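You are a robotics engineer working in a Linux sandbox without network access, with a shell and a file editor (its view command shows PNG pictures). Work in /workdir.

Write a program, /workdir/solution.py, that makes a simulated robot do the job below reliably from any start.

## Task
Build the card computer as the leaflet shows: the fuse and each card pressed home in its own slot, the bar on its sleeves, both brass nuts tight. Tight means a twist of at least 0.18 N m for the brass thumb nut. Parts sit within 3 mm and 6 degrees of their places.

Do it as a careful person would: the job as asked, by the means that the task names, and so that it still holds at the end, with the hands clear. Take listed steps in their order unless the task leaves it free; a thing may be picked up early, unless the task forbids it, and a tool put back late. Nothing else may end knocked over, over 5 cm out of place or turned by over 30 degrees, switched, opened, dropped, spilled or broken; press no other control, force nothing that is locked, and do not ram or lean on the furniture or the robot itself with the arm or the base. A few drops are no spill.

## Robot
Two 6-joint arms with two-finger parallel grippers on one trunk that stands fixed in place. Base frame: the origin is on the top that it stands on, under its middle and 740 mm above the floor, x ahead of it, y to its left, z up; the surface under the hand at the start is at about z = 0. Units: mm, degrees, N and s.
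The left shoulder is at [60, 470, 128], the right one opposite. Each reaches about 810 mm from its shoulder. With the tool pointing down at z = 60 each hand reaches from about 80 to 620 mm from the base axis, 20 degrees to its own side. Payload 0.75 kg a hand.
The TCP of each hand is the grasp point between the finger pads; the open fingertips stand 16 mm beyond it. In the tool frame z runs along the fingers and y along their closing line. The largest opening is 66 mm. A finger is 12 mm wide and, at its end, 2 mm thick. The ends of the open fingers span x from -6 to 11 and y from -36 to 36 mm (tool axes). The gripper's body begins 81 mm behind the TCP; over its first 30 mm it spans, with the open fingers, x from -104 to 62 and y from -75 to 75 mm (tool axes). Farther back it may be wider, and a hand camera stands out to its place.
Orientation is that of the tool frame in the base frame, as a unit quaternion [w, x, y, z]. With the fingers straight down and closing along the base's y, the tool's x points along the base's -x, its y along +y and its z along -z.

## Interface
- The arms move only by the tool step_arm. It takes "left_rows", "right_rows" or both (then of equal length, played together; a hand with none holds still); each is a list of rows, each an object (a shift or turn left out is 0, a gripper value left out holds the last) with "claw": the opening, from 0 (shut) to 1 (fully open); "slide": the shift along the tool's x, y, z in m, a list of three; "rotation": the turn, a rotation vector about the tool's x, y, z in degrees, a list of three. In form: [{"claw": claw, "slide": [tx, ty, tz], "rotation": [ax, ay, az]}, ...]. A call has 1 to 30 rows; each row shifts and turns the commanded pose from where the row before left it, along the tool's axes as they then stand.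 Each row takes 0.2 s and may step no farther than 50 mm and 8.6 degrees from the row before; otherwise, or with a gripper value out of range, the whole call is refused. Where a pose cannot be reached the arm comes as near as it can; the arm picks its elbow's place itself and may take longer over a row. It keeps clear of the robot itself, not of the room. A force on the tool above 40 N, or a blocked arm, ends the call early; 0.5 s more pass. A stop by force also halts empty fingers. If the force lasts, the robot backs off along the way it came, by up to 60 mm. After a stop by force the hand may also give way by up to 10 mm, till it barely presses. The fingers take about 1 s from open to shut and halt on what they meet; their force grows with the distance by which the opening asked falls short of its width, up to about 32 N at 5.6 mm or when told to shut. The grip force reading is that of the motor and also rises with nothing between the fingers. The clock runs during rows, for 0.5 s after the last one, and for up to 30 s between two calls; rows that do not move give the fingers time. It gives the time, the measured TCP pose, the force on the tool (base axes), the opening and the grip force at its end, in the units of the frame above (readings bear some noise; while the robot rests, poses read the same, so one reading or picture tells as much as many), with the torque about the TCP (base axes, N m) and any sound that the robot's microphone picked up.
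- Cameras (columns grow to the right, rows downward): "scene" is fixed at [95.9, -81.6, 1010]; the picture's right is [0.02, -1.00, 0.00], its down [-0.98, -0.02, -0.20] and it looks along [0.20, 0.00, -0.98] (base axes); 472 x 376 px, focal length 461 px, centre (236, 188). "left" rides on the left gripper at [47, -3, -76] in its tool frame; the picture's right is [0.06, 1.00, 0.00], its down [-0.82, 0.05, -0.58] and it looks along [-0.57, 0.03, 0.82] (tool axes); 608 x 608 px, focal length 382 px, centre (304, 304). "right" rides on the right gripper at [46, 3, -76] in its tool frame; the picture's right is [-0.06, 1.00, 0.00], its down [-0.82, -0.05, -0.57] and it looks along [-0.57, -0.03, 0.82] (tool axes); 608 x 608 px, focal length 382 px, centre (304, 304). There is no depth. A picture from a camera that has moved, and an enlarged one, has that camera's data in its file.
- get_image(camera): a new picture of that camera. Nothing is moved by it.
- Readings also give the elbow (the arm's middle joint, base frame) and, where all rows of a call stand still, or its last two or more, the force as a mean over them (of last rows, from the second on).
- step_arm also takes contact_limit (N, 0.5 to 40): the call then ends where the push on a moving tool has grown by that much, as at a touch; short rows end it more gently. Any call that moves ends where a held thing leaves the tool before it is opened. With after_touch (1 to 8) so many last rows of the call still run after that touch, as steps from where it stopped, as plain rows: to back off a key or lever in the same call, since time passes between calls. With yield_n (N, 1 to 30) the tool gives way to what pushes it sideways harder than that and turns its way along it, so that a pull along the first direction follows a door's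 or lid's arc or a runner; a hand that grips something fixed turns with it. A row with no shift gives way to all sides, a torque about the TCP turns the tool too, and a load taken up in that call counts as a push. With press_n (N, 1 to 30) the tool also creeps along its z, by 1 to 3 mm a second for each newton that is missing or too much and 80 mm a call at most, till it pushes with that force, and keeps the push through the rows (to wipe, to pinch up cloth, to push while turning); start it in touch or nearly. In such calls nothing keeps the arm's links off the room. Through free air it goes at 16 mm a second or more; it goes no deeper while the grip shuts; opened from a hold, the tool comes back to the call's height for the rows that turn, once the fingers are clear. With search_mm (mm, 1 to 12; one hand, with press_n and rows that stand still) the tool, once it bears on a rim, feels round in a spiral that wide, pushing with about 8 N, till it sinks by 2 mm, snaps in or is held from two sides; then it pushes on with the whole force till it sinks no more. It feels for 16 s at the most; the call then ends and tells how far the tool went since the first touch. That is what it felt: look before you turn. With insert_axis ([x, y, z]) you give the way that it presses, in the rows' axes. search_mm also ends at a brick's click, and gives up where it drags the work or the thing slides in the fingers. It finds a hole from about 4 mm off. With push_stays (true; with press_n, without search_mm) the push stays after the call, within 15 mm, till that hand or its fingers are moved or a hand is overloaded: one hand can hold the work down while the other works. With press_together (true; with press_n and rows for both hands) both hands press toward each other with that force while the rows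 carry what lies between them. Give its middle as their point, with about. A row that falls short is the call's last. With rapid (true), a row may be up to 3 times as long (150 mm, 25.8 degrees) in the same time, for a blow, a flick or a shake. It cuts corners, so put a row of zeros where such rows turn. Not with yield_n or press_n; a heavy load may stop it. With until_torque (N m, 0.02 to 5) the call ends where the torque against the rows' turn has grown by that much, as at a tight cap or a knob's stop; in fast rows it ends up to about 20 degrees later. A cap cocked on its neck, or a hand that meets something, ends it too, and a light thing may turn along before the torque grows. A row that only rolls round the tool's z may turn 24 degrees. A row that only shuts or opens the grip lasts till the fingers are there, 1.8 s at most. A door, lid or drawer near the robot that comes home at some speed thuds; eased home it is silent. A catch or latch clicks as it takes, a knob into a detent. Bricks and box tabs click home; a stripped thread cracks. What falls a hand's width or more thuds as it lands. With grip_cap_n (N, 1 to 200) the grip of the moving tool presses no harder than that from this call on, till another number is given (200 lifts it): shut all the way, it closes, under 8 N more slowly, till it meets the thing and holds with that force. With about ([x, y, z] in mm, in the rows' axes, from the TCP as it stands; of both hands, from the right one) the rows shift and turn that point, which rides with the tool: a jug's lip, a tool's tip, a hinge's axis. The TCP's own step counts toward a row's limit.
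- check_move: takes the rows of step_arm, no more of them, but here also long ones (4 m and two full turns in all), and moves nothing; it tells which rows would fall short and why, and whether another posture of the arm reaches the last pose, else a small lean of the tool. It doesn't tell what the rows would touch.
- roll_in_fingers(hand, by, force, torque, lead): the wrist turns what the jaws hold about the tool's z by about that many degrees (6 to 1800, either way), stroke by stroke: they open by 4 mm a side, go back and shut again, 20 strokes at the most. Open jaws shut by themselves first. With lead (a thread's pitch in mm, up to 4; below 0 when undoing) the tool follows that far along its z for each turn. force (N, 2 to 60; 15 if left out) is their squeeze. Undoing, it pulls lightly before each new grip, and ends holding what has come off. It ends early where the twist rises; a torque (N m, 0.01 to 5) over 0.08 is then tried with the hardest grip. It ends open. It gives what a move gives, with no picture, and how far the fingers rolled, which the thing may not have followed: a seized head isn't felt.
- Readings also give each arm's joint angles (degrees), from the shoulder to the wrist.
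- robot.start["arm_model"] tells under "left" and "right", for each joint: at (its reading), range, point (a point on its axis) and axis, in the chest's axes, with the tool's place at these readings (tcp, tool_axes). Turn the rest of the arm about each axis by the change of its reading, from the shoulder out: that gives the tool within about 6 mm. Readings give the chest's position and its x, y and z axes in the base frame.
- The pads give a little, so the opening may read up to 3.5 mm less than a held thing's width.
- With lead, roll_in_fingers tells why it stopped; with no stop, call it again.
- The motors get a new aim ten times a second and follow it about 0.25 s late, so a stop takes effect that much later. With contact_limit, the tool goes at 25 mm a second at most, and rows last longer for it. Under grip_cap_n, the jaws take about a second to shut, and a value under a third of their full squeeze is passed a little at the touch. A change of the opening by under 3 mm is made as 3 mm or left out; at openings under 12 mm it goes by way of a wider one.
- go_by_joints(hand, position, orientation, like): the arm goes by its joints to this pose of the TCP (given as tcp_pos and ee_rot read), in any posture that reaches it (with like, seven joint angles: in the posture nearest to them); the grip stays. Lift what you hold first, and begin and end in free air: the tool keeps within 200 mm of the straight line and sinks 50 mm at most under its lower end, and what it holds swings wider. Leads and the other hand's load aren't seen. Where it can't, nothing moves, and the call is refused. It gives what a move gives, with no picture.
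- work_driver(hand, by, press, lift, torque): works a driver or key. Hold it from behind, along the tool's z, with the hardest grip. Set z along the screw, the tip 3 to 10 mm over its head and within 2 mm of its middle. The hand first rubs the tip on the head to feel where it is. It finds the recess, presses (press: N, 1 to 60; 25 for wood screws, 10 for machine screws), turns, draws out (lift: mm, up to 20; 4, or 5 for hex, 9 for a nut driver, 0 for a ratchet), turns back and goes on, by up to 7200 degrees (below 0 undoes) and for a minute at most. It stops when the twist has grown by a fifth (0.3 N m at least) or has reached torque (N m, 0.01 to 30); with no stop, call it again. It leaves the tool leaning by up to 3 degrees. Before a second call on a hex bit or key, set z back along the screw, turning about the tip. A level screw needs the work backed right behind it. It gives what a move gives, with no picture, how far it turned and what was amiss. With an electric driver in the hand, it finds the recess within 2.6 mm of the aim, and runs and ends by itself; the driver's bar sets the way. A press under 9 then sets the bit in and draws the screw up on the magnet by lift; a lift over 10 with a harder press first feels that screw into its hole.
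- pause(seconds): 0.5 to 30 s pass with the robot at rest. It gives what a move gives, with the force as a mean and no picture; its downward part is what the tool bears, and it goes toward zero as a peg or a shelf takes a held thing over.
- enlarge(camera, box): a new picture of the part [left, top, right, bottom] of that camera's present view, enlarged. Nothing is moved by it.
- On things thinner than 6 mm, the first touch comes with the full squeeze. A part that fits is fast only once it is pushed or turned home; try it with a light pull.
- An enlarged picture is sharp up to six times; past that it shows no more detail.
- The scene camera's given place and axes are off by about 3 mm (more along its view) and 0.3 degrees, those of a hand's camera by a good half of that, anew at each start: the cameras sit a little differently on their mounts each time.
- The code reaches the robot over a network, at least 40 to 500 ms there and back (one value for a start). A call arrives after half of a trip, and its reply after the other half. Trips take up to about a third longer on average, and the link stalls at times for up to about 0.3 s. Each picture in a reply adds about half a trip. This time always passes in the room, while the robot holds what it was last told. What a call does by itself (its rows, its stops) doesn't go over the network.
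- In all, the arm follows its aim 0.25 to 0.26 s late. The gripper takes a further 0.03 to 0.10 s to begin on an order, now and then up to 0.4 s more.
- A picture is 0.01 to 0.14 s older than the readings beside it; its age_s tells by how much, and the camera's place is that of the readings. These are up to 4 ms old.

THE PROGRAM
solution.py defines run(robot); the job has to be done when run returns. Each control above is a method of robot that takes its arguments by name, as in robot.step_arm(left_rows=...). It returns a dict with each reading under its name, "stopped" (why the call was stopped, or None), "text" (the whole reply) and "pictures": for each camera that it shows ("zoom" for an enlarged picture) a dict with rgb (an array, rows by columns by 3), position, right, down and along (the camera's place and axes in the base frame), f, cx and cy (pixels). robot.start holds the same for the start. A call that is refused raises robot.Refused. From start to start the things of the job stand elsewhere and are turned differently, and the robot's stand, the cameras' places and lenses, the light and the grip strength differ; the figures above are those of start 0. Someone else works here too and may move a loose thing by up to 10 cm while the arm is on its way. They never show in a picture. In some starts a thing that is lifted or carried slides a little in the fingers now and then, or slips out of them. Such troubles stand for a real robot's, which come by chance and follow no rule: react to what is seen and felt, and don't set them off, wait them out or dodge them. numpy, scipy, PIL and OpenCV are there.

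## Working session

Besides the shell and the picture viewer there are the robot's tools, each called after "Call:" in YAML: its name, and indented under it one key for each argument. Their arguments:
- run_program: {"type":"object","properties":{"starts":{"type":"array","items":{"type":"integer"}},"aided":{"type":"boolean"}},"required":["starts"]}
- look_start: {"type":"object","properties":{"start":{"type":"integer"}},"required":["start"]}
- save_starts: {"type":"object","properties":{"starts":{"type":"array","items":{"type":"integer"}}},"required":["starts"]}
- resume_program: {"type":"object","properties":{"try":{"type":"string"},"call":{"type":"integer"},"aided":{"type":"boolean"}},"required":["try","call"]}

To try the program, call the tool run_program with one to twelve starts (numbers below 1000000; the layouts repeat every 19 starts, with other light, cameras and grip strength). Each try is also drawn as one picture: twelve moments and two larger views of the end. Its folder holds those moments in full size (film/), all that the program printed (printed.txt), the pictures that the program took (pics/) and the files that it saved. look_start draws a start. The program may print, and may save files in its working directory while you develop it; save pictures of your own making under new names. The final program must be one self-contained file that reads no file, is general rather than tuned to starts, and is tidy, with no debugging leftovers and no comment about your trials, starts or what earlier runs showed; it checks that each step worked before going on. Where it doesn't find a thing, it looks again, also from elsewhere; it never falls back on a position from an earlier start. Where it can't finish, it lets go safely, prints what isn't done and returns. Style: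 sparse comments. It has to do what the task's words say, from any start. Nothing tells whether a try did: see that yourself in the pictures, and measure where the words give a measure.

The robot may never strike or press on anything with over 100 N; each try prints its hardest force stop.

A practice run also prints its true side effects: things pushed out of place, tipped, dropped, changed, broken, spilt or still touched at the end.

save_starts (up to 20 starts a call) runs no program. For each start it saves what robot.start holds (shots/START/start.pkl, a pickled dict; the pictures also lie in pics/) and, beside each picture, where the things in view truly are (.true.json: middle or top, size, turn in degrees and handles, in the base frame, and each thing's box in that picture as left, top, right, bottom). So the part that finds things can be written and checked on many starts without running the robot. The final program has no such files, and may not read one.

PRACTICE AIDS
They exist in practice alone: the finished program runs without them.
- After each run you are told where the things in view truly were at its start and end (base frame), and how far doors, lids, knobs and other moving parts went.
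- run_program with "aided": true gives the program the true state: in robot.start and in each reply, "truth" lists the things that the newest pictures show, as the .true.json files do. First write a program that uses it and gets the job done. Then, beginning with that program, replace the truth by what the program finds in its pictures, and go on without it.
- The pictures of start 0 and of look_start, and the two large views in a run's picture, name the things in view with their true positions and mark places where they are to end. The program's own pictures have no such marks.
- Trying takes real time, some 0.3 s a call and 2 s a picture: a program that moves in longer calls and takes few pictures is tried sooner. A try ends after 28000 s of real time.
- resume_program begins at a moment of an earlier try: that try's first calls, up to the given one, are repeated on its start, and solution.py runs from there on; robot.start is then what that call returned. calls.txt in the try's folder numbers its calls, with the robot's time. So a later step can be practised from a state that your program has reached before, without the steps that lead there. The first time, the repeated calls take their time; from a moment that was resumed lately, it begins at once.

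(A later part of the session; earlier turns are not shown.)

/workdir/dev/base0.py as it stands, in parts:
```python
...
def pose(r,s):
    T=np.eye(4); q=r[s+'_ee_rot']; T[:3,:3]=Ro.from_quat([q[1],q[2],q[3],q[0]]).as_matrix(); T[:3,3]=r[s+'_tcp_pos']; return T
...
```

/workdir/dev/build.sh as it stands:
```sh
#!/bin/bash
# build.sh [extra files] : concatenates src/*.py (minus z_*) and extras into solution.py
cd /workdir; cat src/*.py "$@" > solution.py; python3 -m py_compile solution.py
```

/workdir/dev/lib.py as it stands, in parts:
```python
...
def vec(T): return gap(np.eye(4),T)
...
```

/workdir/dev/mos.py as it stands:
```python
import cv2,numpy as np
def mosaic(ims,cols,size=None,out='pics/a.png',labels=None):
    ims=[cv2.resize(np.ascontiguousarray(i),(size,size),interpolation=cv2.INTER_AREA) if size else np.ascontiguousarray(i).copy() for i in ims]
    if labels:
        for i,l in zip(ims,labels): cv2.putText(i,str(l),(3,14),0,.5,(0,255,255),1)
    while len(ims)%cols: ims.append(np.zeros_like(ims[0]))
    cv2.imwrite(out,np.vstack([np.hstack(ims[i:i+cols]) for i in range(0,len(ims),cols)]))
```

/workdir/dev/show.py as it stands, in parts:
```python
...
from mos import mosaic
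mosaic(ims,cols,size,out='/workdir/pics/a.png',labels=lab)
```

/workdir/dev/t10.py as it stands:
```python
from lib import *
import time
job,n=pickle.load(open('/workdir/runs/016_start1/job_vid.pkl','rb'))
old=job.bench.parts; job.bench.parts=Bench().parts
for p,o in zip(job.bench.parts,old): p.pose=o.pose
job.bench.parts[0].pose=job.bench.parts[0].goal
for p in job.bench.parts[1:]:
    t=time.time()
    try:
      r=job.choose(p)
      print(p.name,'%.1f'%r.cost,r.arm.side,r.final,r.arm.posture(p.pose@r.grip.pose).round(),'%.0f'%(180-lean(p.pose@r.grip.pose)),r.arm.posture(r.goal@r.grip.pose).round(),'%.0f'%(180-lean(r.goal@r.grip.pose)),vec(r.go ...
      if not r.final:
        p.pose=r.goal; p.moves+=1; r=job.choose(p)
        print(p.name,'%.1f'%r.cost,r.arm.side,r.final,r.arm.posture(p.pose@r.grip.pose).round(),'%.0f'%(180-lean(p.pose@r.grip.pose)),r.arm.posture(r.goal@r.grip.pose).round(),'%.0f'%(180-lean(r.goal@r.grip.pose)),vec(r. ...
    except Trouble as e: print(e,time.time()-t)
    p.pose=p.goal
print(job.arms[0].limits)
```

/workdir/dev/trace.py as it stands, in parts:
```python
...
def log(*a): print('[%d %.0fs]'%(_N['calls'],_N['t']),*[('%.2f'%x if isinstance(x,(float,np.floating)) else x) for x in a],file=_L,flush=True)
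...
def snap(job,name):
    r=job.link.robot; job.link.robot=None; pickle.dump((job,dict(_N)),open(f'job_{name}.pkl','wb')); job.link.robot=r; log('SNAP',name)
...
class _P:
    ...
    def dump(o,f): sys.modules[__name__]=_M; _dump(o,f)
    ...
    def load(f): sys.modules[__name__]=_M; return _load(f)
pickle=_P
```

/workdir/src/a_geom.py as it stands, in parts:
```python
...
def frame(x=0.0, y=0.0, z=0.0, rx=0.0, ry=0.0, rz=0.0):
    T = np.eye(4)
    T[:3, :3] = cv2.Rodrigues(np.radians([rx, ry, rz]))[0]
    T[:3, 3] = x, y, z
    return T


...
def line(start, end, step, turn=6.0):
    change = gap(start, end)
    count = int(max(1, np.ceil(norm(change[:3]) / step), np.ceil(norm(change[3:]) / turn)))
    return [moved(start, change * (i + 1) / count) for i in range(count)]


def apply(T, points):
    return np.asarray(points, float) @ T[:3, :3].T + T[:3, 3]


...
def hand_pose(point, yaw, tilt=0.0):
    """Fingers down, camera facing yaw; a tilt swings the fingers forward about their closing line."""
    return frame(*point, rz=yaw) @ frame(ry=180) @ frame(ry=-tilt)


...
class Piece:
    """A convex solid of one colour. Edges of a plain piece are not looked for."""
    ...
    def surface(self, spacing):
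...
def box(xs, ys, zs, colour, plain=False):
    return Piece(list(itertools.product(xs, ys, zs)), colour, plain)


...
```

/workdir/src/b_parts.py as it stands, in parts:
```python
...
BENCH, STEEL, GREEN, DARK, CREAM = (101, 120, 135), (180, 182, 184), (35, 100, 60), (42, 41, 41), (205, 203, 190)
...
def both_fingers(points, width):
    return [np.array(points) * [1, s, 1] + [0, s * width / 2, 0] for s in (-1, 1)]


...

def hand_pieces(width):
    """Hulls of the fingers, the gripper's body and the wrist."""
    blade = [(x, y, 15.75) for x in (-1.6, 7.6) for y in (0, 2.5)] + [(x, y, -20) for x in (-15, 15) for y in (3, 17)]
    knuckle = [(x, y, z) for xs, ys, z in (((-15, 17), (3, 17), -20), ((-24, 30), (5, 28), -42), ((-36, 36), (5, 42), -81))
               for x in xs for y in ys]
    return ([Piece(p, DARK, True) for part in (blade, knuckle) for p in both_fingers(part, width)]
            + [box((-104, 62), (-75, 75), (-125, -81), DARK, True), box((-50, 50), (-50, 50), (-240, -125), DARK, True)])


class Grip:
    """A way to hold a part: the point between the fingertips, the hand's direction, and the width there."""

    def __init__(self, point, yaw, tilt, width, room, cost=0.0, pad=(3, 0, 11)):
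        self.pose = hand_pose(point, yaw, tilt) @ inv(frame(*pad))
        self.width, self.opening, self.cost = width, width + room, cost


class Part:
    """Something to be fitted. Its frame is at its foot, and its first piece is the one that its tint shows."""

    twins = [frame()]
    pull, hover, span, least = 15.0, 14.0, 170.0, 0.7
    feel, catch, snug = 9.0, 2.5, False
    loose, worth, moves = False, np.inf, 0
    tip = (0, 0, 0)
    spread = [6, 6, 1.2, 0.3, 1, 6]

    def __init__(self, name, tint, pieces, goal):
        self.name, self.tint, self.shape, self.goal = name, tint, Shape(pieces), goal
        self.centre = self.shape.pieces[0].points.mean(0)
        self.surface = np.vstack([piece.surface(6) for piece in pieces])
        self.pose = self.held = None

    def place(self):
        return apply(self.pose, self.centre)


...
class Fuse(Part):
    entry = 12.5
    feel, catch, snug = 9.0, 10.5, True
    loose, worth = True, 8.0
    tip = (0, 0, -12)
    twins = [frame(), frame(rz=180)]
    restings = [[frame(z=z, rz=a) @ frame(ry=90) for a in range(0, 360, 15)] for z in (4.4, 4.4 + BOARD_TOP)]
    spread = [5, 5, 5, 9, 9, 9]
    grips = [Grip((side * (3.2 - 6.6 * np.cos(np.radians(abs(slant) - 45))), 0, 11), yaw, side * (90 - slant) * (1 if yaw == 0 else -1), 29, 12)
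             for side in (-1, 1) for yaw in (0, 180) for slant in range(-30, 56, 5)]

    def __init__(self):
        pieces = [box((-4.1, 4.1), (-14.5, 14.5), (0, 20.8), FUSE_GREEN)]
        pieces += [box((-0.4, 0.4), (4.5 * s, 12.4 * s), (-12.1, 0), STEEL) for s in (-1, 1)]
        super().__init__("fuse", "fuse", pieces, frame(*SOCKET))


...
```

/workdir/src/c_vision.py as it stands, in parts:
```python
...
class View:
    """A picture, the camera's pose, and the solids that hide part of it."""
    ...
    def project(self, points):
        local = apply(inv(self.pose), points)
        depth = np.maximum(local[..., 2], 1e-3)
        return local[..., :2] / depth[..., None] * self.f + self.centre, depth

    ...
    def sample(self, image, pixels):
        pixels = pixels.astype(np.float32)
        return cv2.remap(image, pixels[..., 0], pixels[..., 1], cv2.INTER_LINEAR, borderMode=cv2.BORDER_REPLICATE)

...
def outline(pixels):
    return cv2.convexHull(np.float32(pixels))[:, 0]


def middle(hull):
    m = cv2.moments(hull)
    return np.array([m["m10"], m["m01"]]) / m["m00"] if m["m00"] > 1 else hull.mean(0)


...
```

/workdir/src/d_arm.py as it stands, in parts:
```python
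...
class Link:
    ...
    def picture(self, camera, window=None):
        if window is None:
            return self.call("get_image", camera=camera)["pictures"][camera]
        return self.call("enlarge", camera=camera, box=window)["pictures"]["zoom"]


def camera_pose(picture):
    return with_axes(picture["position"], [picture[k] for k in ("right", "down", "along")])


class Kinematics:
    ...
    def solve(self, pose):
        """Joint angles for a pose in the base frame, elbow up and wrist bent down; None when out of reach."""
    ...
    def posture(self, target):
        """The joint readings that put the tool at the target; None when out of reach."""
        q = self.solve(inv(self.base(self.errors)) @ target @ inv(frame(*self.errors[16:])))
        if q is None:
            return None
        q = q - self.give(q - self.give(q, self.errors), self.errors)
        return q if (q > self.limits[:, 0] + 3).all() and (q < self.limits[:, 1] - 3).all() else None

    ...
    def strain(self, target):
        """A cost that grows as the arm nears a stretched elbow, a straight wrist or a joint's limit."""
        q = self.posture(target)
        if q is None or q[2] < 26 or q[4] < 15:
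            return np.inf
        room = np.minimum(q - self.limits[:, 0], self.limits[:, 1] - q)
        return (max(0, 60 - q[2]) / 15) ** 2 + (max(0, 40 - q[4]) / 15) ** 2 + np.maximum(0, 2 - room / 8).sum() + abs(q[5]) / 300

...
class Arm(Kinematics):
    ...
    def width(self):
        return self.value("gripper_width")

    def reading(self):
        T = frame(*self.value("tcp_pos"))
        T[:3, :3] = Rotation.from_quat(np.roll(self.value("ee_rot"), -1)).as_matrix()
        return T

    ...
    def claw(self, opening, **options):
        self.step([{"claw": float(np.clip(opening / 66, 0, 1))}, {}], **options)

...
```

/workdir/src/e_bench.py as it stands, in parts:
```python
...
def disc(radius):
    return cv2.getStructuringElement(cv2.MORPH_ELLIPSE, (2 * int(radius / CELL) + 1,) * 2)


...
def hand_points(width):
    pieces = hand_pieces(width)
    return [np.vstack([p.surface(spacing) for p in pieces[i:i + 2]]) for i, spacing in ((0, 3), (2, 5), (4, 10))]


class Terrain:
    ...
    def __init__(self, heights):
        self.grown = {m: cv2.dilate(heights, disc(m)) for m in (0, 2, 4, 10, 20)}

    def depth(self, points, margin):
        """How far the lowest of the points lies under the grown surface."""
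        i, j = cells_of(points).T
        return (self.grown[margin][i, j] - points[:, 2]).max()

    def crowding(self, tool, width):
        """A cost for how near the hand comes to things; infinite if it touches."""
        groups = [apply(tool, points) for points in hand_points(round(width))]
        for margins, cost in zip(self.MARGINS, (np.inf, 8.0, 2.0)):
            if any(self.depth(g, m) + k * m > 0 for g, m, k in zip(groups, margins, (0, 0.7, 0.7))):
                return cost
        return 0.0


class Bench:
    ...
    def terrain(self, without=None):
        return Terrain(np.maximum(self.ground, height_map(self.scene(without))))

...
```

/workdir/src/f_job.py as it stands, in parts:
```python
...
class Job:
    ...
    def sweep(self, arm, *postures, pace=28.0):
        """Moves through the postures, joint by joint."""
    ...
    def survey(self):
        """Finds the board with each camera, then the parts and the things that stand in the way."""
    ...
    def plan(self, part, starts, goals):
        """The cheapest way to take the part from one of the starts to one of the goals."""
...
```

```bash
cd /workdir/dev && cat > t11.py <<'E'
from lib import *
job,n=pickle.load(open('/workdir/runs/016_start1/job_vid.pkl','rb'))
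old=job.bench.parts; job.bench.parts=Bench().parts
for p,o in zip(job.bench.parts,old): p.pose=o.pose
for p in job.bench.parts[:6]: p.pose=p.goal
p=job.bench.parts[6]; te=job.bench.terrain(p); a=job.arms[0]
print(vec(p.pose), p.pose[:3,:3])
def dep(T,w): return [[round(float(te.depth(apply(T,g),m)),1) for m in (0,4)] for g in hand_points(w)]
for g in p.grips:
    T=p.goal@g.pose; S=p.pose@g.pose
    if T[2,2]<-.4:
      print('put',T[:3,2],T[:3,0],[ (None if b.posture(T) is None else b.posture(T).round()) for b in job.arms],'%.1f'%a.strain(T),te.crowding(T,37),dep(T,37))
for g in p.grips[::3]:
    S=p.pose@g.pose
    if S[2,2]<-.4: print('pick',S[:3,2],'%.1f'%a.strain(S),te.crowding(S,41),dep(S,41))
G=job.bench.terrain().grown[0]
cv2.imwrite('/workdir/pics/a.png',cv2.applyColorMap(np.uint8(np.clip(np.sqrt(G)*20,0,255))[::-1,::-1][100:560,50:600],cv2.COLORMAP_TURBO).repeat(2,0).repeat(2,1))
E
python3 t11.py
```

```text
[154.98  -4.89   3.25 -73.78  66.29  75.33] [[-0.02 -0.99 -0.12]
 [ 0.   -0.12  0.99]
 [-1.    0.02  0.01]]
put [-0.91  0.   -0.42] [-0.42  0.    0.91] [array([ 42.,  34., 102.,  37., 101.,  29.]), None] 0.1 inf [[56.7, 57.1], [55.8, 55.8], [109.8, 109.8]]
put [-0.87  0.   -0.5 ] [-0.5   0.    0.87] [array([ 42.,  31., 104.,  35.,  97.,  30.]), None] 0.1 inf [[55.0, 55.7], [52.7, 52.7], [89.7, 98.2]]
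put [-0.82  0.   -0.57] [-0.57  0.    0.82] [array([ 43.,  28., 105.,  34.,  94.,  31.]), None] 0.1 inf [[53.1, 54.1], [49.6, 49.6], [78.4, 80.3]]
put [-0.77  0.   -0.64] [-0.64  0.    0.77] [array([ 44.,  26., 107.,  32.,  90.,  32.]), None] 0.1 inf [[51.1, 52.5], [46.5, 46.5], [60.6, 67.3]]
put [-0.71  0.   -0.71] [-0.71  0.    0.71] [array([ 46.,  23., 109.,  30.,  86.,  34.]), None] 0.1 inf [[49.2, 50.9], [43.4, 43.4], [47.6, 55.4]]
put [-0.64  0.   -0.77] [-0.77  0.    0.64] [array([ 47.,  20., 110.,  28.,  83.,  35.]), None] 0.1 inf [[46.4, 49.3], [40.4, 40.4], [36.7, 43.8]]
put [-0.57  0.   -0.82] [-0.82  0.    0.57] [array([ 49.,  17., 112.,  26.,  79.,  38.]), None] 0.1 inf [[44.4, 47.1], [37.5, 37.5], [32.3, 32.3]]
put [-0.91  0.   -0.42] [ 0.42 -0.   -0.91] [array([  42.,   33.,  102.,   37.,  101., -151.]), None] 0.5 inf [[52.7, 53.6], [54.7, 54.7], [61.9, 61.9]]
put [-0.87  0.   -0.5 ] [ 0.5  -0.   -0.87] [array([  43.,   30.,  104.,   35.,   98., -150.]), None] 0.5 inf [[50.7, 52.0], [49.5, 49.5], [51.4, 51.4]]
put [-0.82  0.   -0.57] [ 0.57 -0.   -0.82] [array([  44.,   28.,  106.,   34.,   94., -149.]), None] 0.5 inf [[48.7, 50.3], [46.3, 46.3], [41.0, 41.0]]
put [-0.77  0.   -0.64] [ 0.64 -0.   -0.77] [array([  45.,   25.,  107.,   32.,   90., -147.]), None] 0.5 inf [[46.7, 48.6], [43.4, 43.4], [30.6, 30.6]]
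put [-0.71  0.   -0.71] [ 0.71 -0.   -0.71] [array([  46.,   22.,  109.,   30.,   86., -146.]), None] 0.5 inf [[44.7, 47.0], [40.6, 40.6], [21.4, 21.4]]
put [-0.64  0.   -0.77] [ 0.77 -0.   -0.64] [array([  47.,   19.,  111.,   28.,   83., -144.]), None] 0.5 inf [[41.6, 45.4], [37.9, 37.9], [12.9, 12.9]]
put [-0.57  0.   -0.82] [ 0.82 -0.   -0.57] [array([  49.,   16.,  113.,   26.,   79., -142.]), None] 0.5 inf [[39.1, 41.1], [35.2, 35.2], [4.7, 11.1]]
put [ 0.91  0.   -0.42] [-0.42  0.   -0.91] [array([104.,  18., 134., -67.,  76., 153.]), None] 0.5 8.0 [[-21.5, -4.8], [-35.1, -35.1], [-22.4, -8.0]]
put [ 0.87  0.   -0.5 ] [-0.5   0.   -0.87] [array([102.,  15., 134., -65.,  72., 149.]), None] 0.5 0.0 [[-21.3, -4.6], [-40.3, -40.3], [-32.1, -32.1]]
put [ 0.82  0.   -0.57] [-0.57  0.   -0.82] [array([100.,  12., 134., -62.,  68., 144.]), None] 0.5 0.0 [[-21.2, -4.5], [-43.5, -43.5], [-41.6, -41.6]]
put [ 0.77  0.   -0.64] [-0.64  0.   -0.77] [array([ 98.,   9., 134., -59.,  65., 139.]), None] 0.5 0.0 [[-21.1, -4.4], [-46.4, -46.4], [-51.1, -51.1]]
put [ 0.71  0.   -0.71] [-0.71  0.   -0.71] [array([ 96.,   6., 134., -55.,  62., 134.]), None] 0.4 2.0 [[-21.1, -4.4], [-49.2, -49.2], [-60.5, -60.5]]
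put [ 0.64  0.   -0.77] [-0.77  0.   -0.64] [array([ 93.,   4., 134., -51.,  59., 128.]), None] 0.4 2.0 [[-21.1, -4.4], [-51.9, -51.9], [-52.7, -45.6]]
put [ 0.57  0.   -0.82] [-0.82  0.   -0.57] [array([ 90.,   2., 133., -46.,  56., 121.]), None] 0.4 2.0 [[-21.2, -4.5], [-54.6, -54.6], [-78.7, -39.0]]
put [ 0.91 -0.   -0.42] [ 0.42 -0.    0.91] [array([104.,  19., 134., -67.,  76., -26.]), None] 0.1 inf [[-21.5, -4.8], [-34.0, -34.0], [20.9, 20.9]]
put [ 0.87 -0.   -0.5 ] [ 0.5  -0.    0.87] [array([103.,  16., 134., -64.,  72., -30.]), None] 0.1 inf [[-21.3, -4.6], [-37.1, -37.1], [9.5, 9.5]]
put [ 0.82 -0.   -0.57] [ 0.57 -0.    0.82] [array([101.,  13., 134., -62.,  68., -35.]), None] 0.1 inf [[-21.2, -4.5], [-40.2, -40.2], [-2.3, -2.3]]
put [ 0.77 -0.   -0.64] [ 0.64 -0.    0.77] [array([ 99.,  10., 134., -59.,  65., -40.]), None] 0.1 0.0 [[-21.1, -4.4], [-43.3, -43.3], [-14.4, -14.4]]
put [ 0.71 -0.   -0.71] [ 0.71 -0.    0.71] [array([ 97.,   7., 134., -55.,  61., -45.]), None] 0.2 0.0 [[-21.1, -4.4], [-46.4, -46.4], [-26.6, -26.6]]
put [ 0.64 -0.   -0.77] [ 0.77 -0.    0.64] [array([ 94.,   5., 134., -51.,  58., -51.]), None] 0.2 2.0 [[-21.1, -4.4], [-49.4, -49.4], [-38.9, -38.9]]
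put [ 0.57 -0.   -0.82] [ 0.82 -0.    0.57] [array([ 91.,   3., 133., -46.,  56., -58.]), None] 0.2 2.0 [[-21.2, -4.5], [-52.3, -52.3], [-51.2, -51.2]]
pick [-0.08  0.5  -0.86] 0.3 inf [[2.5, 72.3], [61.3, 69.0], [45.2, 45.2]]
pick [-0.05  0.26 -0.96] 0.2 inf [[2.6, 80.9], [62.5, 72.3], [22.3, 22.3]]
pick [-0.02  0.   -1.  ] 0.2 inf [[2.6, 82.1], [69.7, 73.1], [12.0, 12.0]]
pick [ 0.02 -0.25 -0.97] 0.2 inf [[2.6, 78.1], [63.1, 71.4], [9.7, 17.0]]
pick [ 0.05 -0.49 -0.87] 1.6 inf [[3.5, 69.5], [58.9, 68.5], [19.4, 35.4]]
pick [ 0.07 -0.7  -0.71] inf inf [[5.4, 9.0], [0.5, 15.3], [40.2, 56.2]]
pick [-0.08  0.5  -0.86] 0.3 inf [[2.5, 69.6], [62.1, 68.6], [69.4, 69.4]]
pick [-0.05  0.26 -0.96] 0.4 inf [[2.6, 78.9], [63.1, 71.4], [35.0, 35.0]]
pick [-0.02  0.   -1.  ] 0.4 inf [[2.6, 80.3], [64.2, 73.1], [5.1, 12.0]]
pick [ 0.02 -0.25 -0.97] 0.4 inf [[2.6, 78.1], [67.3, 72.2], [11.9, 21.3]]
pick [ 0.05 -0.49 -0.87] 1.4 inf [[2.9, 74.1], [58.6, 69.0], [24.0, 40.0]]
pick [ 0.07 -0.7  -0.71] inf inf [[4.5, 9.0], [-9.8, 18.0], [42.5, 58.5]]
```

View /workdir/pics/a.png

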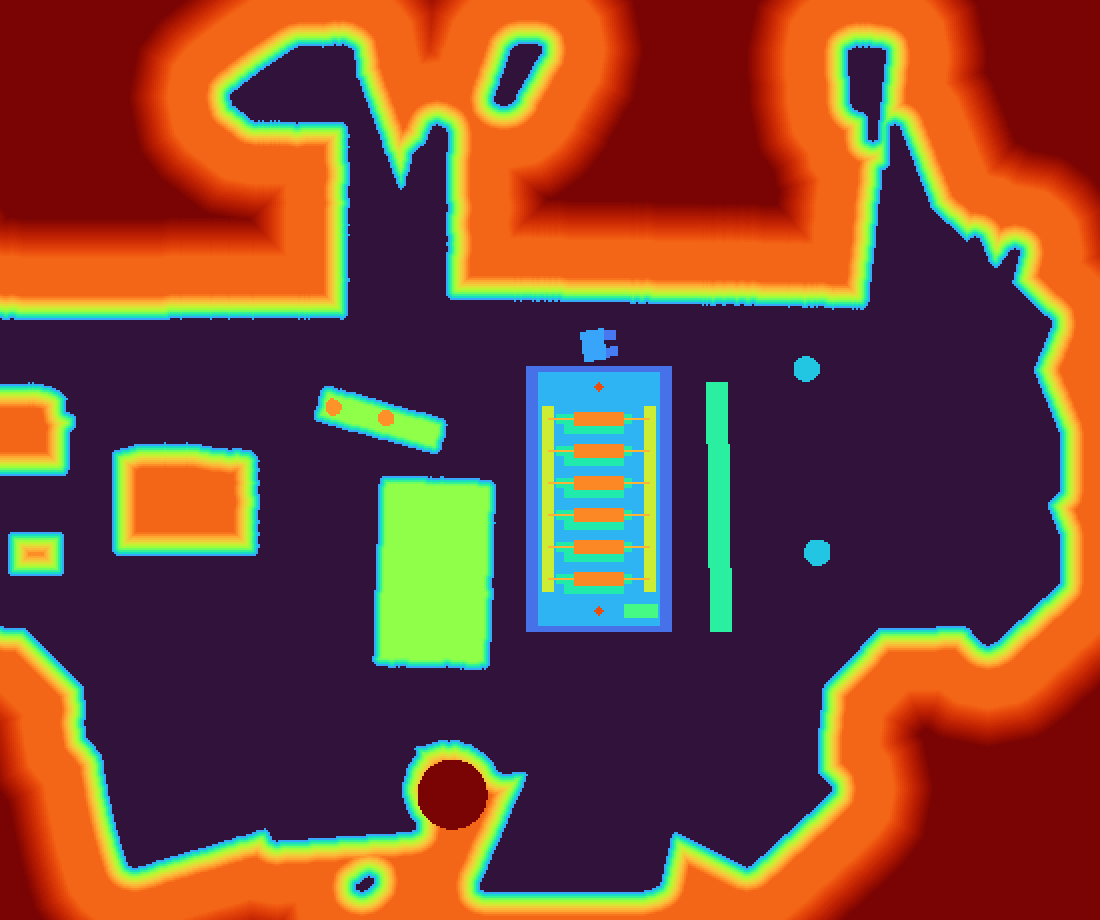

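```bash
cd /workdir && cat > dev/e9.py <<'E'
def run(robot):
  try:
    job=Job(robot); R,L=job.arms; out=[]
    job.sweep(R,R.solve(hand_pose((330,-130,250),0,0)))
    job.sweep(L,L.solve(hand_pose((330,110,300),-90,50)))
    R.claw(41)
    for yaw,tilt,z in ((0,0,250),(90,0,250),(135,0,250),(180,0,250),(-45,0,250),(-90,0,250),(90,45,300),(90,85,340)):
        q=R.solve(hand_pose((330,-130 if tilt<1 else -70,z),yaw,tilt)); 
        if q[5]<-170 or q[5]>170: log('skip',yaw,q); continue
        job.sweep(R,q); p=job.link.picture('left'); out.append((p,R.reading(),R.width())); log(yaw,tilt,q)
    pickle.dump(out,open('out.pkl','wb'))
  except Exception: log(traceback.format_exc())
E
dev/build.sh dev/trace.py dev/e9.py; cat > dev/t12.py <<'E'
from lib import *
L=pickle.load(open('layouts.pkl','rb')); print(type(L)); 
k=list(L)[1] if isinstance(L,dict) else 1
print(L[k])
E
cd dev; python3 t12.py | cut -c1-1500
```

```text
<class 'dict'>
{'holding bar': [{'name': 'holding bar', 'centre': [282.0, -267.0, 18.0], 'size': [20.0, 248.0, 8.0], 'yaw': -89.0, 'tilt': 0, 'foot_top_z': [14.0, 22.0], 'box': [253, 225, 315, 259]}], 'spacer sleeve': [{'name': 'spacer sleeve', 'centre': [382.0, 119.0, 46.0], 'size': [14.0, 14.0, 81.0], 'yaw': 74.0, 'tilt': 0, 'foot_top_z': [6.0, 87.0], 'box': [237, 117, 242, 140]}, {'name': 'spacer sleeve', 'centre': [369.0, 74.0, 46.0], 'size': [14.0, 14.0, 81.0], 'yaw': 74.0, 'tilt': 0, 'foot_top_z': [6.0, 87.0], 'box': [240, 128, 245, 151]}], 'processor card': [{'name': 'processor card', 'centre': [231.0, 17.0, 44.0], 'size': [100.0, 12.0, 76.0], 'yaw': -92.0, 'tilt': 2, 'foot_top_z': [6.0, 82.0], 'box': [199, 151, 214, 185]}], 'memory card': [{'name': 'memory card', 'centre': [135.0, 20.0, 44.0], 'size': [100.0, 12.0, 76.0], 'yaw': -92.0, 'tilt': 2, 'foot_top_z':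 [6.0, 82.0], 'box': [166, 162, 180, 195]}], 'program card': [{'name': 'program card', 'centre': [295.0, 14.0, 44.0], 'size': [100.0, 12.0, 76.0], 'yaw': -92.0, 'tilt': 2, 'foot_top_z': [6.0, 82.0], 'box': [220, 145, 235, 177]}], 'video card': [{'name': 'video card', 'centre': [167.0, 19.0, 44.0], 'size': [100.0, 12.0, 76.0], 'yaw': -92.0, 'tilt': 2, 'foot_top_z': [6.0, 82.0], 'box': [177, 158, 191, 191]}], 'sound card': [{'name': 'sound card', 'centre': [263.0, 15.0, 44.0], 'size': [100.0, 12.0, 76.0], 'yaw': -92.0, 'tilt': 2, 'foot_top_z': [6.0, 82.0], 'box': [210, 148, 225, 181]}], 'serial card': [{'name': 'serial card', 'ce
```

Call:
run_program:
  starts: [0]

```text
start 0: the program ran to its end; ended at 60 s after 23 calls; force stops 0; side effects: none; picture: runs/017_start0/film.png
truly, at the start (base frame, mm): holding bar middle [342.0, -220.0, 18.0], turned -92.0 degrees; spacer sleeve middle [456.0, 163.0, 46.0], turned 95.0 degrees; spacer sleeve middle [459.0, 117.0, 46.0], turned 95.0 degrees; processor card middle [327.0, 99.0, 44.0], turned -80.0 degrees; memory card middle [232.0, 83.0, 44.0], turned -80.0 degrees; program card middle [390.0, 110.0, 44.0], turned -80.0 degrees; video card middle [264.0, 88.0, 44.0], turned -80.0 degrees; sound card middle [359.0, 105.0, 44.0], turned -80.0 degrees; serial card middle [296.0, 94.0, 44.0], turned -80.0 degrees; green blade fuse middle [402.0, -17.0, 5.0], turned 1.0 degrees; brass thumb nut middle [102.0, -83.0, 7.0], turned -34.0 degrees; brass thumb nut middle [203.0, -318.0, 7.0], turned 169.0 degrees; pink card holder middle [312.0, 97.0, 18.0], turned -80.0 degrees; black thumb nut middle [335.0, 255.0, 79.0], turned -90.0 degrees; pink peg holder middle [460.0, 113.0, 13.0],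 turned -85.0 degrees; pink bar rest middle [342.0, -220.0, 7.0], turned -92.0 degrees
truly, at the end (base frame, mm): holding bar middle [342.0, -220.0, 18.0], turned -92.0 degrees; spacer sleeve middle [456.0, 163.0, 46.0], turned 95.0 degrees; spacer sleeve middle [459.0, 117.0, 46.0], turned 95.0 degrees; processor card middle [327.0, 99.0, 44.0], turned -80.0 degrees; memory card middle [232.0, 83.0, 44.0], turned -80.0 degrees; program card middle [390.0, 110.0, 44.0], turned -80.0 degrees; video card middle [264.0, 88.0, 44.0], turned -80.0 degrees; sound card middle [359.0, 105.0, 44.0], turned -80.0 degrees; serial card middle [296.0, 94.0, 44.0], turned -80.0 degrees; green blade fuse middle [402.0, -17.0, 5.0], turned 1.0 degrees; brass thumb nut middle [102.0, -83.0, 7.0], turned -34.0 degrees; brass thumb nut middle [203.0, -318.0, 7.0], turned 169.0 degrees; pink card holder middle [312.0, 97.0, 18.0], turned -80.0 degrees; power supply cover middle [335.0, 313.0, 53.0], turned -90.0 degrees; pink peg holder middle [460.0, 113.0, 13.0], turned -85.0 degrees; black thumb nut middle [335.0, 371.0, 79.0], turned -90.0 degrees
```

```bash
cd /workdir/dev && cat > t13.py <<'E'
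from lib import *
out=pickle.load(open('/workdir/runs/017_start0/out.pkl','rb')); ims=[]
for p,T,w in out:
    v=View(p,camera_pose(p)); im=np.ascontiguousarray((255*(v.rgb[:,:,::-1]/255)**.5).astype(np.uint8))
    for pc in hand_pieces(w)[:5]:
        cv2.polylines(im,[np.int32(outline(v.project(apply(T,pc.points))[0]))],True,(0,255,255),1)
    ims.append(im[:400,104:504])
mosaic(ims,4,400,out='/workdir/pics/a.png')
E
python3 t13.py; cat ../runs/017_start0/log.txt
```

```text
[6 12s] 0 0 [51.5 15.6 65.   0.  99.4 51.5]
[8 18s] 90 0 [ 51.6  15.6  65.    0.   99.4 -38.5]
[10 22s] 135 0 [ 51.6  15.6  65.1   0.   99.4 -83.5]
[12 25s] 180 0 [  51.5   15.6   65.1    0.    99.4 -128.5]
[16 40s] -45 0 [51.5 15.6 65.   0.  99.4 96.5]
[18 43s] -90 0 [ 51.5  15.6  65.1   0.   99.4 141.5]
[21 55s] 90 45 [ 43.8   2.8  84.   34.9  63.3 -53.8]
[23 59s] 90 85 [  36.7   -2.7  106.8   94.4   53.3 -103.9]
```

View /workdir/pics/a.png

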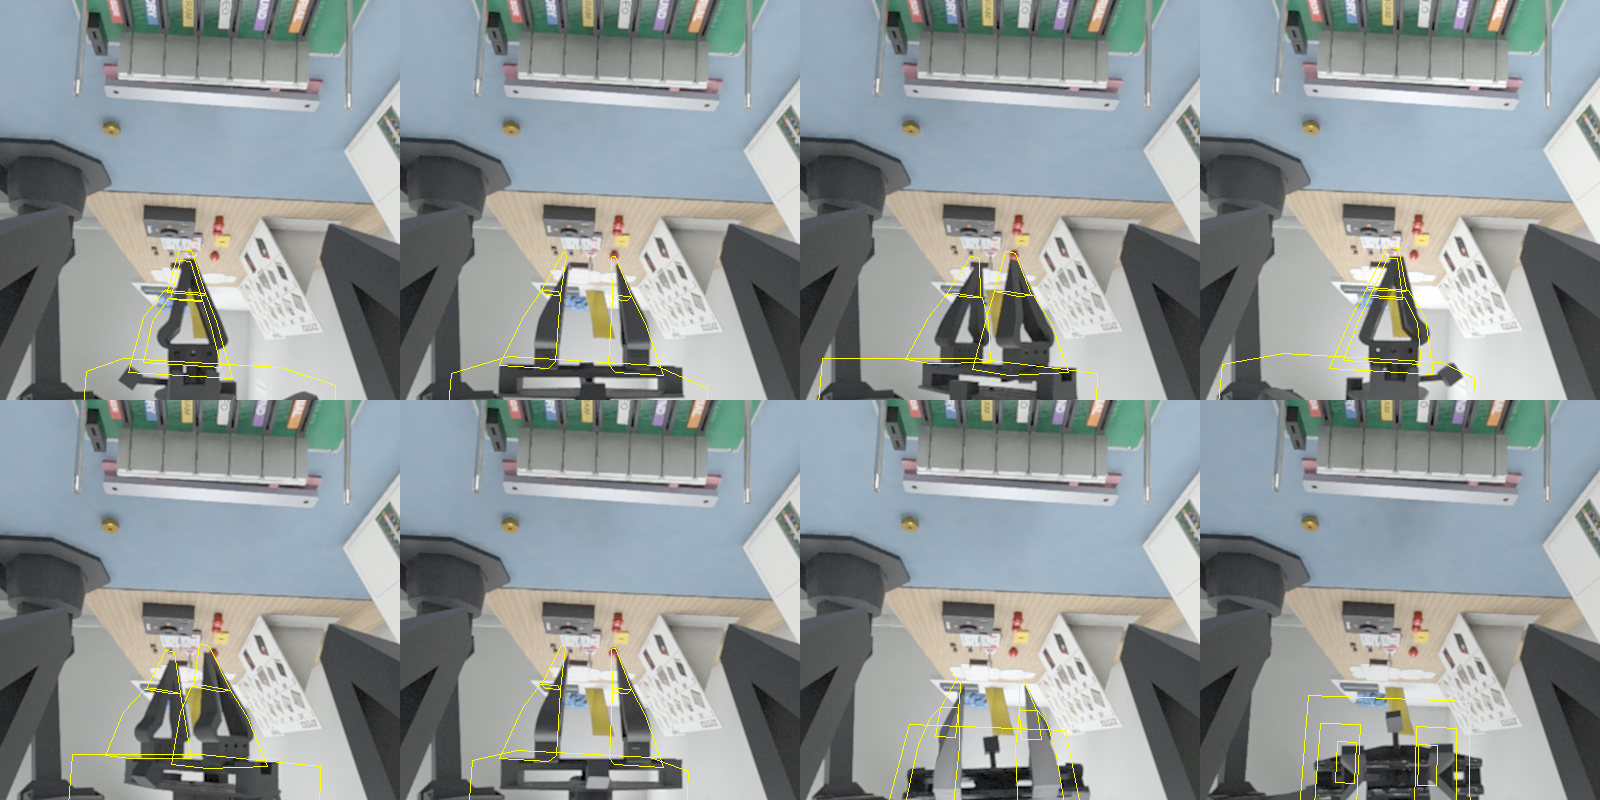

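```bash
cd /workdir/dev && cat > t13.py <<'E'
from lib import *
out=pickle.load(open('/workdir/runs/017_start0/out.pkl','rb')); ims=[]
for k in (0,1,5,7):
    p,T,w=out[k]
    v=View(p,camera_pose(p)); S=2
    # rectify onto a tool plane
    ax={0:(0,2),1:(1,2),5:(1,2),7:(0,1)}[k]
    g=np.mgrid[0:520,0:520].astype(float); P=np.zeros((520,520,3))
    P[...,ax[0]]=(g[1]-260)/2
    if k<7: P[...,2]=-220+g[0]/2
    else: P[...,1]=(g[0]-260)/2; P[...,2]=-85
    px=v.project(apply(T,P))[0]; im=v.sample(np.ascontiguousarray((255*(v.rgb[:,:,::-1]/255)**.55).astype(np.uint8)),px)
    for c in range(-120,121,20):
        cv2.line(im,(260+2*c,0),(260+2*c,519),(0,200,200) if c else (0,0,255),1); cv2.putText(im,str(c),(250+2*c,12),0,.35,(255,0,0))
    for r in range(0,520,40):
        cv2.line(im,(0,r),(519,r),(0,200,200),1); cv2.putText(im,str(-220+r//2 if k<7 else (r-260)//2),(0,r),0,.35,(255,0,0))
    ims.append(im)
mosaic(ims,2,520,out='/workdir/pics/a.png')
E
python3 t13.py
```

```text
(no output)
```

View /workdir/pics/a.png

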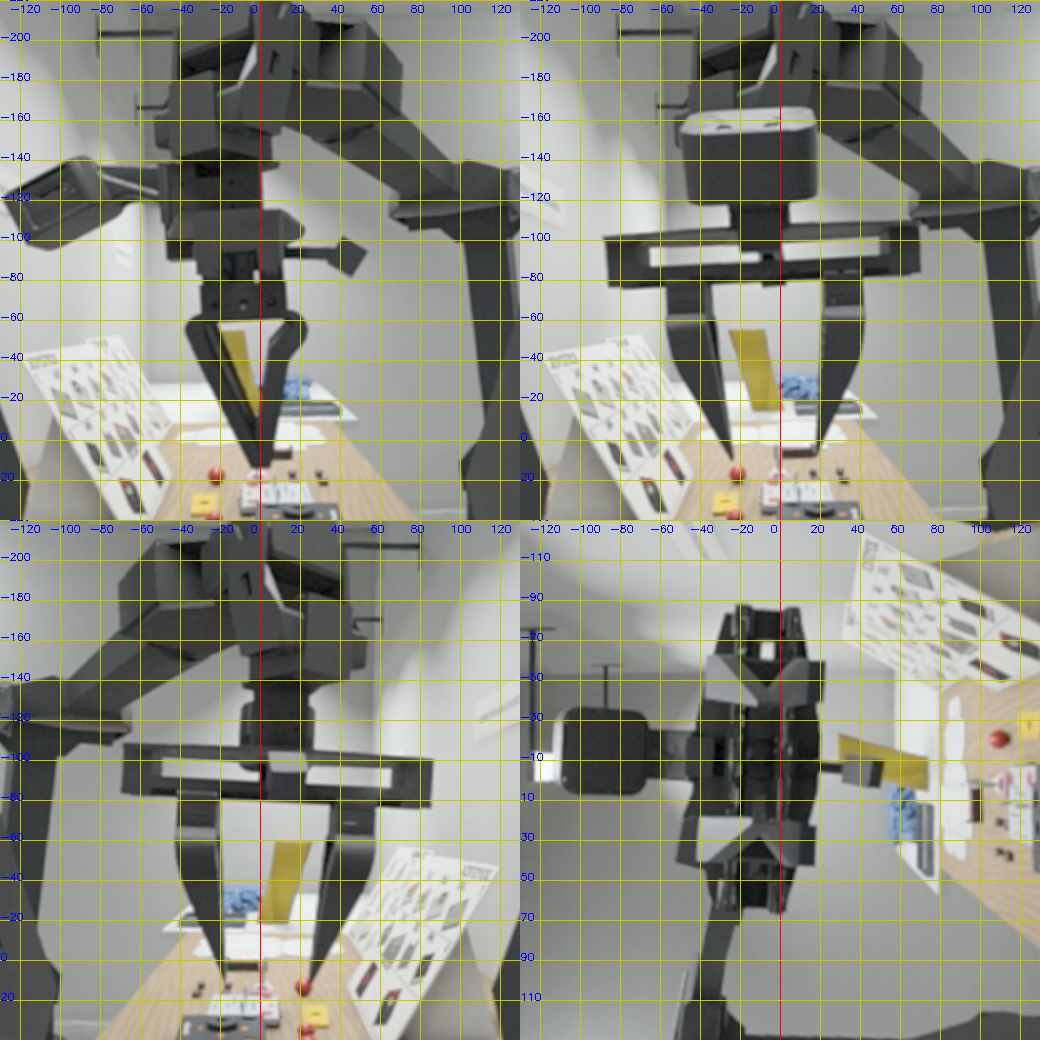

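```bash
cd /workdir && python3 - <<'E'
p='src/b_parts.py'; s=open(p).read()
i=s.index("def hand_pieces"); j=s.index("class Grip")
s=s[:i]+'''def hand_pieces(width):
    """Hulls of the fingers, their rail, the two cameras and the wrist."""
    blade = [(x, y, 15.75) for x in (-1.6, 7.6) for y in (0, 2.5)] + [(x, y, -20) for x in (-15, 16) for y in (3, 17)]
    knuckle = [(x, y, z) for xs, ys, z in (((-15, 16), (3, 17), -20), ((-28, 31), (4, 27), -48), ((-29, 30), (4, 28), -81))
               for x in xs for y in ys]
    rail = [(x * i, y * j, z) for x, y in ((22, 76), (35, 42)) for i in (-1, 1) for j in (-1, 1) for z in (-81, -108)]
    return ([Piece(p, DARK, True) for part in (blade, knuckle) for p in both_fingers(part, width)]
            + [Piece(rail, DARK, True), box((20, 63), (-11, 11), (-101, -78), DARK, True),
               box((-119, -35), (-24, 24), (-145, -93), DARK, True), box((-42, 42), (-42, 42), (-240, -108), DARK, True)])


'''+s[j:]
s=s.replace('''    def __init__(self, point, yaw, tilt, width, room, cost=0.0, pad=(3, 0, 11)):
        self.pose = hand_pose(point, yaw, tilt) @ inv(frame(*pad))
''','''    def __init__(self, point, yaw, tilt, width, room, cost=0.0, pad=(3, 0, 11), axes=np.eye(4)):
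        self.pose = axes @ hand_pose(point, yaw, tilt) @ inv(frame(*pad))
''')
i=s.index("    grips = [Grip((side * (3.2"); j=s.index("    def __init__(self):\n        pieces = [box((-4.1")
s=s[:i]+'''    grips = flat_grips((-11, 0, 3.2), (0, 180), range(-55, 56, 5), 29, 12) + flat_grips((-4.3, 8.5, 3.2), (-90, 90), range(-30, 41, 10), 33, 12, 1.0)

'''+s[j:]
s=s.replace('''class Part:
''','''def flat_grips(point, yaws, tilts, width, room, cost=0.0):
    """Grips on a part that lies on either face. The fingertips end point[2] below the middle of its thickness."""
    return [Grip((*point[:2], 6.6 * np.cos(np.radians(abs(tilt) - 45)) - point[2]), yaw, tilt, width, room, cost + abs(tilt) / 60,
                 axes=frame(rz=face) @ frame(ry=90)) for face in (0, 180) for yaw in yaws for tilt in tilts]


class Part:
''')
open(p,'w').write(s)
p='src/e_bench.py'; s=open(p).read()
s=s.replace("return [np.vstack([p.surface(spacing) for p in pieces[i:i + 2]]) for i, spacing in ((0, 3), (2, 5), (4, 10))]",
"return [np.vstack([p.surface(spacing) for p in group]) for group, spacing in ((pieces[:2], 3), (pieces[2:4], 5), (pieces[4:], 8))]")
open(p,'w').write(s)
E
cat > dev/e10.py <<'E'
def run(robot):
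  try:
    job=Job(robot); job.survey(); snap(job,'sur')
  except Exception: log(traceback.format_exc())
E
dev/build.sh dev/trace.py dev/e10.py; cd dev; python3 t10.py; python3 -c "
from lib import *
print([len(g) for g in hand_points(40)]); print(Fuse.grips[11].pose@frame(3,0,11))"
```

```text
sound card 2.7 right True [ 67.  34.  68.  -1.  74. -20.] 6 [ 48.  16.  95.   3.  67. -43.] 5 [48.   0.  13.8  0.   0.   0. ] 0.1s
serial card 5.6 right True [ 72.  19.  97.   7.  42. -21.] 25 [ 37.  13. 103.  25.  52. -66.] 25 [80.   0.  13.8  0.   0.   0. ] 0.1s
processor card 3.4 right True [ 68.  20.  94.   8.  43. -24.] 25 [ 57.  -6. 128.  21.  40. -47.] 25 [-80.    0.   13.8   0.    0.    0. ] 0.1s
memory card 0.2 right True [82. 32. 72. -3. 78. -3.] 2 [ 60.   9. 106.  -1.  67. -29.] 0 [-48.    0.   13.8   0.    0.    0. ] 0.1s
program card 0.8 right True [ 63.  34.  69.   2.  69. -24.] 10 [ 53.   7. 109.   7.  58. -40.] 10 [-16.    0.   13.8   0.    0.    0. ] 0.1s
the fuse is out of reach 19.332605838775635
sleeve 4.5 right True [61. 43. 60. -2. 38.  3.] 40 [  27.   28.   87.   42.   75. -108.] 40 [112.    0.    9.5   0.    0.   60. ] 0.6s
sleeve 1.7 right True [60. 37. 67. -0. 47.  0.] 30 [ 79.  -9. 134. -31.  34.  57.] 30 [-112.     0.     9.5    0.     0.   -15. ] 0.8s
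bar 0.6 right True [ 42.   4. 126.  -0.  51.  42.] 0 [54. 12. 98. -1. 72. 55.] 0 [ 0.   0.  90.5  0.   0.   0. ] 0.1s
nut 0.0 right True [ 30. -11. 147.  -0.  46.   1.] 0 [43. 25. 76. -1. 81. -1.] 0 [112.    0.   98.5   0.    0.   15. ] 0.2s
nut 0.9 right True [  18.   17.  110.   -1.   55. -131.] 0 [ 69.   1. 110.  -1.  70.  -5.] 0 [-112.     0.    98.5    0.     0.   -75. ] 0.1s
[[-175.  175.]
 [-104.   70.]
 [   2.  178.]
 [-175.  175.]
 [-105.  126.]
 [-175.  175.]]
[632, 950, 1868]
[[-0.    0.   -1.    1.47]
 [ 0.    1.    0.    0.  ]
 [ 1.    0.   -0.   11.  ]
 [ 0.    0.    0.    1.  ]]
```

```bash
cd /workdir/dev && cat > t11.py <<'E'
from lib import *
job,n=pickle.load(open('/workdir/runs/016_start1/job_vid.pkl','rb'))
old=job.bench.parts; job.bench.parts=Bench().parts
for p,o in zip(job.bench.parts,old): p.pose=o.pose
for p in job.bench.parts[:6]: p.pose=p.goal
p=job.bench.parts[6]; te=job.bench.terrain(p); a=job.arms[0]
def dep(T,w): return [[round(float(te.depth(apply(T,g),m)),1) for m in (0,4)] for g in hand_points(w)]
for g in p.grips[92:]:
    S=p.pose@g.pose
    if S[2,2]<-.4: print('pick',S[:3,2],S[:3,0],'%.1f'%a.strain(S),te.crowding(S,41),dep(S,41))
E
python3 t11.py
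```

```text
pick [ 0.48  0.07 -0.87] [0.87 0.1  0.49] 0.5 inf [[0.2, 0.2], [18.4, 23.6], [49.3, 49.3]]
pick [ 0.32  0.05 -0.95] [0.94 0.11 0.33] 0.4 inf [[0.2, 0.2], [-25.0, -22.5], [25.3, 25.3]]
pick [ 0.16  0.03 -0.99] [0.98 0.12 0.16] 0.5 inf [[0.2, 0.2], [-32.9, -30.3], [19.3, 19.3]]
pick [-0.02  0.   -1.  ] [ 0.99  0.12 -0.02] 0.5 inf [[0.4, 0.4], [-35.2, -34.1], [7.5, 7.5]]
pick [-0.19 -0.02 -0.98] [ 0.97  0.12 -0.19] 0.5 inf [[0.3, 0.3], [-6.5, 9.5], [18.7, 18.7]]
pick [-0.36 -0.04 -0.93] [ 0.93  0.12 -0.36] 1.7 inf [[0.3, 0.3], [38.0, 48.4], [32.5, 32.5]]
pick [-0.51 -0.06 -0.86] [ 0.85  0.11 -0.51] inf inf [[0.3, 0.3], [57.8, 59.6], [50.7, 57.1]]
pick [-0.65 -0.08 -0.76] [ 0.75  0.1  -0.66] inf inf [[0.2, 7.6], [70.1, 71.3], [85.9, 92.3]]
pick [-0.51 -0.06 -0.86] [-0.85 -0.11  0.51] inf inf [[0.3, 5.4], [61.2, 63.1], [154.9, 161.9]]
pick [-0.36 -0.04 -0.93] [-0.93 -0.12  0.36] 2.1 inf [[0.3, 0.3], [45.1, 50.4], [132.7, 135.9]]
pick [-0.19 -0.02 -0.98] [-0.97 -0.12  0.19] 0.1 inf [[0.3, 0.3], [2.6, 18.6], [88.7, 95.1]]
pick [-0.02  0.   -1.  ] [-0.99 -0.12  0.02] 0.1 inf [[0.4, 0.4], [-35.1, -27.6], [40.8, 47.2]]
pick [ 0.16  0.03 -0.99] [-0.98 -0.12 -0.16] 0.1 inf [[0.2, 0.2], [-33.7, -33.7], [5.8, 22.3]]
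pick [ 0.32  0.05 -0.95] [-0.94 -0.11 -0.33] 0.2 inf [[0.2, 0.2], [-30.7, -26.5], [19.4, 26.8]]
pick [ 0.48  0.07 -0.87] [-0.87 -0.1  -0.49] 0.3 inf [[0.2, 0.2], [-21.6, -21.6], [27.4, 34.9]]
pick [ 0.62  0.08 -0.78] [-0.77 -0.09 -0.63] 0.7 inf [[0.2, 0.2], [34.9, 38.2], [46.0, 46.0]]
```

```bash
cd /workdir && python3 - <<'E'
p='src/b_parts.py'; s=open(p).read()
i=s.index("    grips = flat_grips("); j=s.index("    def __init__(self):\n        pieces = [box((-4.1")
s=s[:i]+'''    grips = (flat_grips([(-11, 0, 3.2)], (0, 180), range(-55, 56, 5), 29, 12)
             + flat_grips([(-4.3, y, 3.2) for y in (-8.5, 8.5)], (-90, 90), range(-30, 41, 10), 33, 12, 1.0))

'''+s[j:]
i=s.index("def flat_grips"); j=s.index("class Part:")
s=s[:i]+'''def flat_grips(points, yaws, tilts, width, room, cost=0.0):
    """Grips on a part that lies on either face. A point is x, y and the fingertips' depth below the part's middle."""
    return [Grip((x, y, 6.6 * np.cos(np.radians(abs(tilt) - 45)) - depth), yaw, tilt, width, room, cost + abs(tilt) / 60,
                 axes=frame(rz=face) @ frame(ry=90)) for face in (0, 180) for x, y, depth in points for yaw in yaws for tilt in tilts]


'''+s[j:]
open(p,'w').write(s)
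p='src/e_bench.py'; s=open(p).read()
s=s.replace("        self.grown = {m: cv2.dilate(heights, disc(m)) for m in (0, 2, 4, 10, 20)}","        self.grown = {m: cv2.dilate(heights - 2 * (heights < 10), disc(m)) for m in (0, 2, 4, 10, 20)}")
s=s.replace("""            if any(self.depth(g, m) + k * m > 0 for g, m, k in zip(groups, margins, (0, 0.7, 0.7))):""","""            if any(self.depth(g, m) + k * m > 0 for g, m, k in zip(groups, margins, (0, 0.7, 0.7))):""")
open(p,'w').write(s)
E
cd dev; python3 t10.py | grep -A1 fuse
```

```text
the fuse is out of reach 26.173166036605835
sleeve 4.5 right True [61. 43. 60. -2. 38.  3.] 40 [  27.   28.   87.   42.   75. -108.] 40 [112.    0.    9.5   0.    0.   60. ] 0.6s
```

```bash
cd /workdir && grep -n "def search" -A22 src/e_bench.py | head -5; dev/build.sh dev/trace.py dev/e10.py
```

```text
89:    def search(self, part, views, near=None, radius=np.inf):
90-        """Finds the part in any of the views. Returns whether it did."""
91-        others = [p.place() for p in self.parts if p.name == part.name and p is not part and p.pose is not None]
92-        guesses = []
93-        for view in views:
```

```bash
cd /workdir/dev && cat >> t11.py <<'E'
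goals=[p.goal@t for t in p.twins]
for S in [frame(-150,-150,0)@r for r in p.restings[0][::2]]:
    r=job.plan(p,[S],goals); r1=job.plan(p,[p.pose],[S@t for t in p.twins]); print(vec(S),len(r),[round(x.cost,1) for x in r[:2]],len(r1),[round(x.cost,1) for x in r1[:2]])
E
sed -i 's/if S\[2,2\]<-.4: print/if S[2,2]<-.96: print/' t11.py; python3 t11.py
```

```text
pick [ 0.16  0.03 -0.99] [0.98 0.12 0.16] 0.5 inf [[-2.1, -2.1], [-25.8, -25.7], [-0.1, 16.6]]
pick [-0.02  0.   -1.  ] [ 0.99  0.12 -0.02] 0.5 inf [[-1.9, -1.9], [-28.8, -28.8], [-0.0, 12.1]]
pick [-0.19 -0.02 -0.98] [ 0.97  0.12 -0.19] 0.5 inf [[-1.9, -1.9], [-35.4, -32.2], [18.5, 18.5]]
pick [-0.19 -0.02 -0.98] [-0.97 -0.12  0.19] 0.1 inf [[-1.9, -1.9], [-34.4, -34.4], [62.8, 69.2]]
pick [-0.02  0.   -1.  ] [-0.99 -0.12  0.02] 0.1 inf [[-1.9, -1.9], [-35.0, -28.7], [14.9, 21.3]]
pick [ 0.16  0.03 -0.99] [-0.98 -0.12 -0.16] 0.1 inf [[-2.1, -2.1], [-26.8, -26.8], [15.8, 18.6]]
pick [ 0.16  0.03 -0.99] [0.98 0.12 0.16] 0.5 inf [[-1.8, -1.8], [-34.9, -32.3], [19.3, 19.3]]
pick [-0.02  0.   -1.  ] [ 0.99  0.12 -0.02] 0.5 inf [[-1.6, -1.6], [-37.2, -34.1], [7.5, 7.5]]
pick [-0.19 -0.02 -0.98] [ 0.97  0.12 -0.19] 0.5 inf [[-1.7, -1.7], [-6.5, 9.5], [18.7, 18.7]]
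pick [-0.19 -0.02 -0.98] [-0.97 -0.12  0.19] 0.1 inf [[-1.7, -1.7], [2.6, 18.6], [88.7, 95.1]]
pick [-0.02  0.   -1.  ] [-0.99 -0.12  0.02] 0.1 inf [[-1.6, -1.6], [-37.1, -27.6], [40.8, 47.2]]
pick [ 0.16  0.03 -0.99] [-0.98 -0.12 -0.16] 0.1 inf [[-1.8, -1.8], [-35.7, -35.7], [5.8, 22.3]]
[-150.  -150.     4.4    0.    90.     0. ] 0 [] 0 []
[-150.   -150.      4.4   -23.51   87.75   23.51] 0 [] 0 []
[-150.   -150.      4.4   -46.72   80.93   46.72] 0 [] 0 []
[-150.   -150.      4.4   -69.28   69.28   69.28] 0 [] 0 []
[-150.   -150.      4.4   -90.73   52.38   90.73] 0 [] 0 []
[-150.   -150.      4.4  -110.4    29.58  110.4 ] 8 [np.float64(1.7), np.float64(2.1)] 0 []
[-150.   -150.      4.4  -127.28    0.    127.28] 7 [np.float64(3.8), np.float64(5.8)] 0 []
[-150.   -150.      4.4   110.4    29.58 -110.4 ] 0 [] 0 []
[-150.   -150.      4.4    90.73   52.38  -90.73] 0 [] 0 []
[-150.   -150.      4.4    69.28   69.28  -69.28] 0 [] 0 []
[-150.   -150.      4.4    46.72   80.93  -46.72] 1 [np.float64(11.9)] 0 []
[-150.   -150.      4.4    23.51   87.75  -23.51] 0 [] 0 []
```

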